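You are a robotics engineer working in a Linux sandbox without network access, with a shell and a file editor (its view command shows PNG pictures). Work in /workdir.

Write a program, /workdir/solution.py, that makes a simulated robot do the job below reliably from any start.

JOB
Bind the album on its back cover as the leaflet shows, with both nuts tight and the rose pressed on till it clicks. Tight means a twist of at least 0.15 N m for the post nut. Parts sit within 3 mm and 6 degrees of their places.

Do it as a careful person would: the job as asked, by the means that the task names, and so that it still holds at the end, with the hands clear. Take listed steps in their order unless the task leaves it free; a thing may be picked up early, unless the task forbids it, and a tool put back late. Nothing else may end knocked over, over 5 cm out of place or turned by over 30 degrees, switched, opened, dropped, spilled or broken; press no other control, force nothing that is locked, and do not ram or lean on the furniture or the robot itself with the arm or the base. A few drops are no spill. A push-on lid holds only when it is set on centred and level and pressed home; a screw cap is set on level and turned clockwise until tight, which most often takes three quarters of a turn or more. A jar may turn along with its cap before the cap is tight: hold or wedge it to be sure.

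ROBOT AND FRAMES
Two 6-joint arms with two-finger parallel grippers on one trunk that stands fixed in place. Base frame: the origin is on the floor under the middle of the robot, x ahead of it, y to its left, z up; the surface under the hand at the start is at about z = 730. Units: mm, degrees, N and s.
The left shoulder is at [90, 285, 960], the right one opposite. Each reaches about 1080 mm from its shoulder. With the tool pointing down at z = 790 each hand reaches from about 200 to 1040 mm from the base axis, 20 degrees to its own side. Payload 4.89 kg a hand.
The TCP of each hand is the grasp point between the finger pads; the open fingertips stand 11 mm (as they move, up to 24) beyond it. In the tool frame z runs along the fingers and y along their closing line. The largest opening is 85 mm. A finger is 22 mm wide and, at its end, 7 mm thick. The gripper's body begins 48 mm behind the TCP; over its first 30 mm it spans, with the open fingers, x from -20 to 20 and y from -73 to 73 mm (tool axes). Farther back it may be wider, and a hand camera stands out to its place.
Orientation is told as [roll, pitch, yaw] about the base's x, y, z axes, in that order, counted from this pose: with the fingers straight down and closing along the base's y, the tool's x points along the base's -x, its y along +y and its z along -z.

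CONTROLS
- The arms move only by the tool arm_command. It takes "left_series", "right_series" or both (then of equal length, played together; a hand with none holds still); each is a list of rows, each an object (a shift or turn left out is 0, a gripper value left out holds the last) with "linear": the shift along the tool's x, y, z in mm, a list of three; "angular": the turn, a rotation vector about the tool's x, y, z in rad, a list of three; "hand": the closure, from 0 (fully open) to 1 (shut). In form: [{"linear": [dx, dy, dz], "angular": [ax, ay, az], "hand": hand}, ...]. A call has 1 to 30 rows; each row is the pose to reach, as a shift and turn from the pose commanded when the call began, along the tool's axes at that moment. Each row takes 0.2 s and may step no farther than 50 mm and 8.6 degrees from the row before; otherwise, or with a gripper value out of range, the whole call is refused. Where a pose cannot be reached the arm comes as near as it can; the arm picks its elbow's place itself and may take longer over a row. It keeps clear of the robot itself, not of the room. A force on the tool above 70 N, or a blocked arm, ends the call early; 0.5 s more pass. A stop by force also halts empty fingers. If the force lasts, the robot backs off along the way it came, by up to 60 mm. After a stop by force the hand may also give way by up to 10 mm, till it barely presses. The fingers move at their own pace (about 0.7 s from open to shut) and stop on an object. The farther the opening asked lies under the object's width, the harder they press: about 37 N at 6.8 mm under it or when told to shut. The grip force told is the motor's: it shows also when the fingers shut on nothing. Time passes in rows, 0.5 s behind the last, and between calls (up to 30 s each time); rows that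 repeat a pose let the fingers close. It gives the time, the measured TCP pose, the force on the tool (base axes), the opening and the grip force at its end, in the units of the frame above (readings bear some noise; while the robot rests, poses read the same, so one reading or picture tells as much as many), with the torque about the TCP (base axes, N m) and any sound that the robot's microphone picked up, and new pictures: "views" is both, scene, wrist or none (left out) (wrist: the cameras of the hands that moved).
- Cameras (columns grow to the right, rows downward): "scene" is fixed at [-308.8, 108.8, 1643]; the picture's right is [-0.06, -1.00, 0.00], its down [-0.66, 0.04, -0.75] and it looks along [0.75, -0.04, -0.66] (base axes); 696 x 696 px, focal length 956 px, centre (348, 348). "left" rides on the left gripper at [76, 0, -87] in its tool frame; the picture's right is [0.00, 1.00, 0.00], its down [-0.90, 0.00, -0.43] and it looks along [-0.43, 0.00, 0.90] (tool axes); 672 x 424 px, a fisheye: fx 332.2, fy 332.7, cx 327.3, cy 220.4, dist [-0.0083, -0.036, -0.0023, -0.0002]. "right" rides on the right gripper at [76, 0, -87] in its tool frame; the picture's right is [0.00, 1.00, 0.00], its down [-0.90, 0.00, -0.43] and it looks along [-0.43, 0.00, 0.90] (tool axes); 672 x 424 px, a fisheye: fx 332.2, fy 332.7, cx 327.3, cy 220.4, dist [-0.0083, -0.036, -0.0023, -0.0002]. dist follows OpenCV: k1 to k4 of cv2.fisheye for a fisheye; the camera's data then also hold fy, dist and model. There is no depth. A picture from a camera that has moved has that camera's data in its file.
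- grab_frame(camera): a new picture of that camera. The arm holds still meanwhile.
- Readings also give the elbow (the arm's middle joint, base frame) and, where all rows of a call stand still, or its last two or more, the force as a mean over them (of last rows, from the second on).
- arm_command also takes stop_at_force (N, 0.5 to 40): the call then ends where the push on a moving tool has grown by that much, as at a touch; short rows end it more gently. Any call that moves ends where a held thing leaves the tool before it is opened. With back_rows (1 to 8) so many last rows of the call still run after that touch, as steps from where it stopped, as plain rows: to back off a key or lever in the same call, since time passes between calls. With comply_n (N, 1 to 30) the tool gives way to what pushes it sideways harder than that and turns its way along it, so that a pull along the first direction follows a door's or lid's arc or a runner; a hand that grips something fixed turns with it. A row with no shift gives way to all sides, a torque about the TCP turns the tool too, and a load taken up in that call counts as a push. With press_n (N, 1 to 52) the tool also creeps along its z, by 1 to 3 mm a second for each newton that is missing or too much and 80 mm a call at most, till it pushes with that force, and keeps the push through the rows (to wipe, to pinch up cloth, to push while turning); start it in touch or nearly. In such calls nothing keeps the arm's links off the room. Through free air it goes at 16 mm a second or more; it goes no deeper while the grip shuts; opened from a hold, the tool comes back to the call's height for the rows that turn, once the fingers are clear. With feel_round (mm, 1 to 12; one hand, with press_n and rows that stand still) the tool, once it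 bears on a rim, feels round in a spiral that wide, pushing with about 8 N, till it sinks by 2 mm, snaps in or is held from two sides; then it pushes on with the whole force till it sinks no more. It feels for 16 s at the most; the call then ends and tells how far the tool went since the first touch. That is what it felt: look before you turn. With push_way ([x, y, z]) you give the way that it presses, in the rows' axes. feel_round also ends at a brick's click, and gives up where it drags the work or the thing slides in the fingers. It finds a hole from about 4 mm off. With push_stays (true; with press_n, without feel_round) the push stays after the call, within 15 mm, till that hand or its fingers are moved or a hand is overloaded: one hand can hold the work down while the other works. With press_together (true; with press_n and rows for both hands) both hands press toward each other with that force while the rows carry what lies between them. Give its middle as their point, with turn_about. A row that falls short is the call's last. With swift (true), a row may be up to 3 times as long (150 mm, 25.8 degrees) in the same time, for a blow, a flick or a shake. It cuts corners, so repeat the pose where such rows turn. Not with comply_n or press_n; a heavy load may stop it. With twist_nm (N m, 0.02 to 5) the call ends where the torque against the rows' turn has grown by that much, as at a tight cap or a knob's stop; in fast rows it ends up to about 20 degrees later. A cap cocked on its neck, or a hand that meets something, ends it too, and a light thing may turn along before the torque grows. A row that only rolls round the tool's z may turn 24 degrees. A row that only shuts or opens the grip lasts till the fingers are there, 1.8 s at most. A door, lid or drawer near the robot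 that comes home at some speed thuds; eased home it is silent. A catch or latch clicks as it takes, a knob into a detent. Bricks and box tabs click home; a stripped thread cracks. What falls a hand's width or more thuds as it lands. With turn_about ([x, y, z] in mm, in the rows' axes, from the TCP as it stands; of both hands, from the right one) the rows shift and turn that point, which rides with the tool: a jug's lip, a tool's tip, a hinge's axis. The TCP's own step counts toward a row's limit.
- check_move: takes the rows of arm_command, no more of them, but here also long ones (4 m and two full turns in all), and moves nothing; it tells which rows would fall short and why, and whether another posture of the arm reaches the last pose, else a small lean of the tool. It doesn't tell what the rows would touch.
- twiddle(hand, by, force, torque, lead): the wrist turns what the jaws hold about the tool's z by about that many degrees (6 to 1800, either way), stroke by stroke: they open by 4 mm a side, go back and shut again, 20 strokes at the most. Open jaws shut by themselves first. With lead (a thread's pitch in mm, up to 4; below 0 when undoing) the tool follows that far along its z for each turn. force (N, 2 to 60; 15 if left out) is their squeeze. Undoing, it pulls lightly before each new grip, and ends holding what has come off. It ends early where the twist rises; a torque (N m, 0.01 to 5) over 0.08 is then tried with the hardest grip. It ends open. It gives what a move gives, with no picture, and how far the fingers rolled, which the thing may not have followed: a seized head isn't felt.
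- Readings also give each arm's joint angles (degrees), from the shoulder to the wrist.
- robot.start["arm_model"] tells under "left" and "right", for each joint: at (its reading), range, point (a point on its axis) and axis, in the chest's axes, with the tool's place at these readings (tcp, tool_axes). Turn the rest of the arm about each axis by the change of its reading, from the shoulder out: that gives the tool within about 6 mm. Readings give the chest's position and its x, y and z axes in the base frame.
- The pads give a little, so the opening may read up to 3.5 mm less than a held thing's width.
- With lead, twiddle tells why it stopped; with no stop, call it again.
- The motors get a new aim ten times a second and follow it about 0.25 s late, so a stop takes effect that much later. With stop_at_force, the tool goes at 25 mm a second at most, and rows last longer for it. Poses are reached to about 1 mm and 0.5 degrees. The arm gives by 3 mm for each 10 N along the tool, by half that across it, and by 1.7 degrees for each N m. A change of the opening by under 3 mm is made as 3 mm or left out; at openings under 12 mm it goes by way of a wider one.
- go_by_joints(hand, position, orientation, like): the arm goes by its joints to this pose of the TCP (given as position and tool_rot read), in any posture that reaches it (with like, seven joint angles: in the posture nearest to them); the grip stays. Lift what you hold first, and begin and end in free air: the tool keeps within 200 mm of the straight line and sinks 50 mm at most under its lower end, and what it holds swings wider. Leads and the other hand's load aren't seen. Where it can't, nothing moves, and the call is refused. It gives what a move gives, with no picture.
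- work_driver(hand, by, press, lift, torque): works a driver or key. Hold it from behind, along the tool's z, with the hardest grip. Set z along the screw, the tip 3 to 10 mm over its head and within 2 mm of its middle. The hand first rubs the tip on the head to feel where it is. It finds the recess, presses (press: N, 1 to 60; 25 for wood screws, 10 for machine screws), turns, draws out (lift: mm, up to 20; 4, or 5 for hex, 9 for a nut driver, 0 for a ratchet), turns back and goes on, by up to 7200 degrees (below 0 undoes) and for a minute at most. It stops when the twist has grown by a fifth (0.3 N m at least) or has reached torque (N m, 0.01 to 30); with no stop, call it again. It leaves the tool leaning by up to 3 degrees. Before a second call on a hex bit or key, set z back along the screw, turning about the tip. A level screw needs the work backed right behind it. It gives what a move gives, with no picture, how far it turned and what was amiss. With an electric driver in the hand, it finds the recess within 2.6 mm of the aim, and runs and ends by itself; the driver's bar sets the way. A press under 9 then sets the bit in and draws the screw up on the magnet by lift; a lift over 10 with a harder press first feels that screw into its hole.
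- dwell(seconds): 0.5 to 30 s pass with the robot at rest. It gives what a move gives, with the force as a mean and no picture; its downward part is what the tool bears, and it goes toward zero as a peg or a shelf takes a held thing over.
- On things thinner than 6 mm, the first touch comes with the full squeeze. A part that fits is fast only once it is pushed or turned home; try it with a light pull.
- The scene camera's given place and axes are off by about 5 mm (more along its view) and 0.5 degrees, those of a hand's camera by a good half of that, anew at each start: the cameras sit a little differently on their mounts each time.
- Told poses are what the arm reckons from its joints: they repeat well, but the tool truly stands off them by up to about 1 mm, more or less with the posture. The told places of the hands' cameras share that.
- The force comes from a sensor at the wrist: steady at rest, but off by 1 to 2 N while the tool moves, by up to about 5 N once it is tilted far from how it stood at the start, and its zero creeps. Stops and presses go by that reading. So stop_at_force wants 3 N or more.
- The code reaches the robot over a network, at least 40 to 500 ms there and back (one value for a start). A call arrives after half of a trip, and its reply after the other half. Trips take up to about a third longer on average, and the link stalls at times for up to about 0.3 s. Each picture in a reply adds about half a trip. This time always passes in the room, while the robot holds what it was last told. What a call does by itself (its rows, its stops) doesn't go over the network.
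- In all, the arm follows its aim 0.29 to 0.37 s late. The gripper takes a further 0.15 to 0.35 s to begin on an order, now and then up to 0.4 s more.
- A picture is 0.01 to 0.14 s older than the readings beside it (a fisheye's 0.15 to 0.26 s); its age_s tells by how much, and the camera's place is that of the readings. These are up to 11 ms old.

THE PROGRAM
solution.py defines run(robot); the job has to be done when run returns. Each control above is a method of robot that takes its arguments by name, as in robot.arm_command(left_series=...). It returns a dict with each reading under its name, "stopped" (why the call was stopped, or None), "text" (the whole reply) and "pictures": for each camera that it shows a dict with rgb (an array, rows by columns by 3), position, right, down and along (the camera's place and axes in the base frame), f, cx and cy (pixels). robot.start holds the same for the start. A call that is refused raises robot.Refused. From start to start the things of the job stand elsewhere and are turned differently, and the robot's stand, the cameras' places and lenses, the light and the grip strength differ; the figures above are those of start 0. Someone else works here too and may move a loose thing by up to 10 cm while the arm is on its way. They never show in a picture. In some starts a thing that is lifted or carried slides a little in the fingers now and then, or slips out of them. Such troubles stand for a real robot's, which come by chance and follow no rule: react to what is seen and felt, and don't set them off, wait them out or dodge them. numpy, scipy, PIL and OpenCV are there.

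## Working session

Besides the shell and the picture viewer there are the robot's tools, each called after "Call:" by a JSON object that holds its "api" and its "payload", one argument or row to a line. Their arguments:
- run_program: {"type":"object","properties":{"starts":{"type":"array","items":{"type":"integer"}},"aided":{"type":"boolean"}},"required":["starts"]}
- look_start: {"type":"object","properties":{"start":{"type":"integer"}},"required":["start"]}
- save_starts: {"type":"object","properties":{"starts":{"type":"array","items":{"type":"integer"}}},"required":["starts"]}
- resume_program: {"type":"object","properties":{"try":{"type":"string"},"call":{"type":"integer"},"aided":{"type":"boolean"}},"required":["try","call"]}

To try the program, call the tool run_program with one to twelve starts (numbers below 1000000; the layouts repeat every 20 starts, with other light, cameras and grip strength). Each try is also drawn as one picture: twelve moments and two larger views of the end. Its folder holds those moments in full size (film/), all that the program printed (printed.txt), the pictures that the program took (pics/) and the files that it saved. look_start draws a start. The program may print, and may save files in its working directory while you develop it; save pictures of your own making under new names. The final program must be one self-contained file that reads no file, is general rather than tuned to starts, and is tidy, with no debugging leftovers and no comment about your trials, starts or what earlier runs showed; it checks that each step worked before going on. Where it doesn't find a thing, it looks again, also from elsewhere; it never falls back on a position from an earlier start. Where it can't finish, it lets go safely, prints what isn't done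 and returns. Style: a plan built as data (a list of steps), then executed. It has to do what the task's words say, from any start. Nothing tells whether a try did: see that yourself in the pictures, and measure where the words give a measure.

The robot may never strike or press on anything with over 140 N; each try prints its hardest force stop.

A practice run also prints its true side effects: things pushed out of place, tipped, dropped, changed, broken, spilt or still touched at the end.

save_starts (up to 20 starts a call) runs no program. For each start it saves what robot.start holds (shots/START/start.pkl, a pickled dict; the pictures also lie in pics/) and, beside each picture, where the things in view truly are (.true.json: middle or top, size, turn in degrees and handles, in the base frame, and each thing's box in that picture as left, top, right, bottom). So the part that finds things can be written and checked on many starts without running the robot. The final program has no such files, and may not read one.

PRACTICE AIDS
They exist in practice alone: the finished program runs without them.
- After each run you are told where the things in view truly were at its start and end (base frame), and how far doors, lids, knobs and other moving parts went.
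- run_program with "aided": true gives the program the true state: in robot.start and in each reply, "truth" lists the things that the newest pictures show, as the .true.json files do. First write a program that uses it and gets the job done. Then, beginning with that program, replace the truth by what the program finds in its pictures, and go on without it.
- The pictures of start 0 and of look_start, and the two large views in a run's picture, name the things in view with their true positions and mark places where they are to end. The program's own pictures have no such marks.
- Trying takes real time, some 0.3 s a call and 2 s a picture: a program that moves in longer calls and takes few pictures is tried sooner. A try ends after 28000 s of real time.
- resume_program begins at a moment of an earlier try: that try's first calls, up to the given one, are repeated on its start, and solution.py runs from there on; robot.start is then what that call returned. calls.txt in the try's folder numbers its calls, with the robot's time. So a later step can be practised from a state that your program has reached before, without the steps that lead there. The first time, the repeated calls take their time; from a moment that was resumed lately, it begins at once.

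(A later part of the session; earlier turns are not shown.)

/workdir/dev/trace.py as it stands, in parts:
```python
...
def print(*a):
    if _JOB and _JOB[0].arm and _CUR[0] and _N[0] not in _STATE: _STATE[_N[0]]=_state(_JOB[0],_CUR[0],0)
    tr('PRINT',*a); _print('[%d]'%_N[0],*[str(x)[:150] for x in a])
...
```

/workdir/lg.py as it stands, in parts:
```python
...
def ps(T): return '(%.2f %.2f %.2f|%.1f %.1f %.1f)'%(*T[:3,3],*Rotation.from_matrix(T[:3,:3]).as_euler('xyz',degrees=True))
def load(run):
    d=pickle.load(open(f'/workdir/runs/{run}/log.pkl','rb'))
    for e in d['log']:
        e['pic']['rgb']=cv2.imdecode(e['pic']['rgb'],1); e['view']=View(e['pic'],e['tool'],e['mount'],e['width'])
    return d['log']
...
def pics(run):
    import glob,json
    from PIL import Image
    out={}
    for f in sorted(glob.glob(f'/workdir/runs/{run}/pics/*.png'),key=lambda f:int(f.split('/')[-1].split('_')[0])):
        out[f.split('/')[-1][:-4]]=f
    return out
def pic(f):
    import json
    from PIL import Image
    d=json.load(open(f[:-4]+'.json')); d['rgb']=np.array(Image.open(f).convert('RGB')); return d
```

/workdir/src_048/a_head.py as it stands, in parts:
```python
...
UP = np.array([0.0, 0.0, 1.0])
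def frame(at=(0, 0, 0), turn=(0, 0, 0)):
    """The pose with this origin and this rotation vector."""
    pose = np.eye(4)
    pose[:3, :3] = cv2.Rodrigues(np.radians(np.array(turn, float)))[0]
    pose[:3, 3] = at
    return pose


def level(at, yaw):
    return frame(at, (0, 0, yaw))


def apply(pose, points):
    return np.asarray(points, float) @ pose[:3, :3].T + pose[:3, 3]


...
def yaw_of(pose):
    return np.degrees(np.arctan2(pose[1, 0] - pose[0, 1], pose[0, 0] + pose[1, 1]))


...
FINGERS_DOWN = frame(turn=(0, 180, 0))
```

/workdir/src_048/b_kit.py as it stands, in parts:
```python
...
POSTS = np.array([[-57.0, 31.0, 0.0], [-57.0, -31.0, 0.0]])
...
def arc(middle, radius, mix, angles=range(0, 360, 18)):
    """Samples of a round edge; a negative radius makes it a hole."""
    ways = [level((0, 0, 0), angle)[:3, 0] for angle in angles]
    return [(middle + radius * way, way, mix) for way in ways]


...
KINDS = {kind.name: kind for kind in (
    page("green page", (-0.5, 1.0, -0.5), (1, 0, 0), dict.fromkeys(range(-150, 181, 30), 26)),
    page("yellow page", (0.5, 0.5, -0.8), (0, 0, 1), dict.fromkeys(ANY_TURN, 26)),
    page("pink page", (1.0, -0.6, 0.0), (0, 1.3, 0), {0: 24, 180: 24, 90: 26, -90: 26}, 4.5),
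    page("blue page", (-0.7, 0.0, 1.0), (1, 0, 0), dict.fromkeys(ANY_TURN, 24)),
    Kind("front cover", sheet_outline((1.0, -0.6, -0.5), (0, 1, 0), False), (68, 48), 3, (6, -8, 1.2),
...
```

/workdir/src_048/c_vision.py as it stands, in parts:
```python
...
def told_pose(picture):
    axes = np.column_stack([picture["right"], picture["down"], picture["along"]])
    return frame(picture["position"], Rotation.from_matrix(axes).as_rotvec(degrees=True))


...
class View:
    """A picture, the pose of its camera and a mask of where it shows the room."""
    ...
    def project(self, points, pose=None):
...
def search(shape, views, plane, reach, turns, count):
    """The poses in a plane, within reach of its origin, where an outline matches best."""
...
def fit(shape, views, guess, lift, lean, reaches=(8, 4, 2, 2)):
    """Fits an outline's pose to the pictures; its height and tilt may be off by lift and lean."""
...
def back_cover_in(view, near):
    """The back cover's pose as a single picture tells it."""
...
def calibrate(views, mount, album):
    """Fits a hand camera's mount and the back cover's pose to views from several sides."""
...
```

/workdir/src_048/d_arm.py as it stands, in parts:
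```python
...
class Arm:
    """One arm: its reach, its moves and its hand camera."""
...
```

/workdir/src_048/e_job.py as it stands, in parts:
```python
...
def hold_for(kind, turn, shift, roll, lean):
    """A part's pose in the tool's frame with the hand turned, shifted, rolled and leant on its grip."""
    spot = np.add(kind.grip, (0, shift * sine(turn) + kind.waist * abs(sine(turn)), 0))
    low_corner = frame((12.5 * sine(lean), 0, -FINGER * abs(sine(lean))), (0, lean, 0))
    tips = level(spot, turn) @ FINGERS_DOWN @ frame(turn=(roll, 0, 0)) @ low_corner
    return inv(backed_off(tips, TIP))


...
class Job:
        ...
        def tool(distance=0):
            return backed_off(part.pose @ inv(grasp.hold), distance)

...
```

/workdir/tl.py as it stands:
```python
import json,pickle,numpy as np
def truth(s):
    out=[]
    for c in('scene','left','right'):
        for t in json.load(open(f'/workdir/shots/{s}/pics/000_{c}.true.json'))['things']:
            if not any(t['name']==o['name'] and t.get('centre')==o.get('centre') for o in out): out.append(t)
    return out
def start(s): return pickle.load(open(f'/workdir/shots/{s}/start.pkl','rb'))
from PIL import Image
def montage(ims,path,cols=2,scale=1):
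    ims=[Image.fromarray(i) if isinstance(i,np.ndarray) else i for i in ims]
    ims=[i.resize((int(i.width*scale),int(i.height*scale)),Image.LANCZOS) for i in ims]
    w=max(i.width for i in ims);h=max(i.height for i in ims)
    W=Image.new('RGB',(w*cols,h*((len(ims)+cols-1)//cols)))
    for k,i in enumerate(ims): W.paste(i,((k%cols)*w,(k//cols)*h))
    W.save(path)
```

```bash
cd /workdir && cat > dev/off151.py <<'E'
import pickle,types
from lg import *
s=pickle.load(open('shots/151/start.pkl','rb'))
arm=Arm(types.SimpleNamespace(start=s),'right'); told=arm.mount
P=pics('049_start151')
def V(k,mount,width=85):
    p=pic(P['%03d_right'%k]); return View(p,told_pose(p)@inv(told),mount,width)
vs=[V(k,told) for k in(4,12,15,18,22,25)]
z=np.mean([v.tool[2,3] for v in vs[1:]])-96
seen=back_cover_in(vs[0],level((500,-480,z),-90))
album=level((*seen[:2,3],z),yaw_of(seen))
mount,album=calibrate(vs,told,album)
E
cat > /tmp/a.py <<'E'
exec(open('dev/off151.py').read())
print(ps(told),ps(mount),ps(album))
def held(k,name,w):
    v=V(k,mount,w); kind=KINDS[name]; best=None
    for tip in(0,10,20,30):
        g=v.tool@frame((0,0,20),(0,tip,0))@frame((0,0,-20))@hold_for(kind,0,0,0,0)
        for sg in(1,-1):
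            g=v.tool@frame((0,0,20),(0,sg*tip,0))@frame((0,0,-20))@hold_for(kind,0,0,0,0)
            for q in search(kind.outline,[v],g,(14,14),(-20,21),2):
                f=fit(kind.outline,[v],q,3,10)
                if best is None or f.support>best.support: best=f
    p=inv(album)@best.pose
    print(k,'%.2f'%best.support,'hold',ps(FINGERS_DOWN@inv(v.tool)@best.pose),'at',ps(p),'holes',(apply(p,POSTS-2*UP)-POSTS-60*UP).ravel())
for k in(55,62,65): held(k,'green page',25)
for k in(116,119,126,128,131,135,159,164,166): held(k,'yellow page',25)
for k in(219,226,228,231,234,237,244): held(k,'pink page',23)
ims=[]
for k in(12,15,18,22,25,143,145):
    v=V(k,mount)
    for post in POSTS:
        S=6; c=v.project(apply(album,post+60*UP)); x,y=c.round().astype(int)
        if not(30<x<640 and 30<y<394): continue
        im=cv2.resize(v.picture['rgb'][y-25:y+25,x-25:x+25],None,fx=S,fy=S,interpolation=cv2.INTER_CUBIC)
        for r,h in((2.5,60),):
            for p,_,_ in arc(post+h*UP,r,None):
                q=(v.project(apply(album,p))-(x-25,y-25)+0.5)*S
                cv2.circle(im,tuple(q.round().astype(int).tolist()),1,(0,255,0),-1)
        cv2.putText(im,str(k),(5,25),0,0.8,(255,0,0),2); ims.append(im)
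montage(ims,'v/a.png',5)
E
./py /tmp/a.py
```

```text
(76.40 1.03 -87.50|-25.5 0.0 90.0) (74.37 2.32 -85.31|-25.4 0.2 89.7) (500.64 -477.84 740.09|0.0 0.0 -89.9)
55 0.80 hold (-3.01 1.12 -24.41|-0.0 -0.0 3.0) at (-0.49 -0.46 69.51|0.3 0.1 0.2) holes [-0.61 -0.65  7.77 -0.39 -0.65  7.42]
62 0.80 hold (-3.10 1.08 -24.38|-0.1 0.0 3.0) at (-0.28 -0.21 54.35|0.1 0.4 -0.1) holes [-0.22 -0.07 -7.18 -0.37 -0.07 -7.28]
65 0.81 hold (-2.71 1.15 -24.40|-0.2 0.1 3.1) at (0.40 -0.10 2.36|0.1 0.2 -0.1) holes [  0.42  -0.04 -59.39   0.36  -0.04 -59.54]
116 0.52 hold (-1.37 1.11 -25.02|0.8 0.2 0.2) at (336.49 -110.74 74.00|0.5 0.0 98.8) holes [ 371.6  -202.83   12.29  432.86 -131.3    11.75]
119 0.58 hold (-1.33 1.88 -24.17|-0.7 -3.8 0.1) at (0.63 0.67 69.38|-1.4 -4.1 -0.1) holes [1.03 0.71 2.55 0.81 0.73 4.08]
126 0.80 hold (-1.87 1.24 -24.93|0.4 0.0 0.3) at (-0.21 -0.15 54.18|0.2 -0.3 0.0) holes [-0.22 -0.19 -8.01 -0.17 -0.19 -8.23]
128 0.58 hold (-1.95 0.99 -24.79|1.0 9.8 0.4) at (-0.28 -0.27 40.24|0.8 9.6 0.2) holes [  0.16  -0.43 -11.82   0.22  -0.42 -12.65]
131 0.81 hold (-2.02 0.97 -24.90|0.6 10.7 0.2) at (-1.35 -1.75 40.81|0.7 9.6 0.1) holes [ -0.86  -1.79 -11.3   -0.92  -1.78 -12.06]
135 0.88 hold (-3.26 1.35 -27.47|1.0 29.6 1.1) at (-1.35 -0.30 28.98|0.5 18.8 1.0) holes [  0.61  -1.22 -14.28   1.5   -1.21 -14.79]
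159 0.84 hold (-2.41 1.39 -24.44|0.0 0.2 -0.2) at (0.81 1.29 69.31|-0.6 0.1 0.5) holes [0.52 0.73 7.06 1.1  0.74 7.69]
164 0.86 hold (-2.55 1.27 -24.40|0.2 0.2 -0.3) at (0.26 -0.02 53.91|0.8 -0.1 0.6) holes [-0.05 -0.58 -7.72  0.59 -0.57 -8.62]
166 0.77 hold (-2.43 0.93 -24.42|1.0 0.2 -0.5) at (0.54 -0.91 13.74|0.7 0.1 0.4) holes [  0.3   -1.32 -47.74   0.77  -1.31 -48.55]
219 0.71 hold (-5.22 1.60 -23.28|-0.1 -5.0 1.3) at (-3.26 -0.16 71.07|-0.1 -4.6 2.0) holes [-3.97 -2.19  4.45 -1.78 -2.16  4.58]
226 0.63 hold (-5.19 1.42 -23.53|0.3 -5.2 1.2) at (0.01 -0.80 55.69|0.7 -3.4 0.9) holes [ -0.26  -1.65  -9.31   0.74  -1.64 -10.11]
228 0.75 hold (-5.90 1.81 -24.30|-0.3 13.1 1.1) at (-0.90 -0.20 36.23|0.2 14.7 1.0) holes [ -0.03  -1.15 -11.09   0.97  -1.14 -11.35]
231 0.52 hold (-6.23 1.68 -24.64|-0.1 19.9 0.4) at (-0.87 -1.90 33.76|0.0 15.4 -0.1) holes [  0.7   -1.82 -12.99   0.61  -1.82 -13.01]
234 0.66 hold (-6.74 1.76 -24.98|-0.6 24.7 -1.3) at (-3.67 -2.16 32.58|1.8 15.5 0.9) holes [ -2.35  -2.98 -13.2   -1.89  -2.96 -15.04]
237 0.62 hold (-6.68 1.62 -25.09|-0.4 24.9 -1.4) at (-5.61 -2.86 33.26|0.2 16.0 0.3) holes [ -4.12  -3.18 -12.88  -3.8   -3.18 -13.03]
244 0.71 hold (-6.71 1.62 -25.28|-0.3 25.5 -0.9) at (-8.84 -5.83 37.41|0.1 16.3 1.4) holes [-7.84 -7.19 -8.49 -6.35 -7.17 -8.56]
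```

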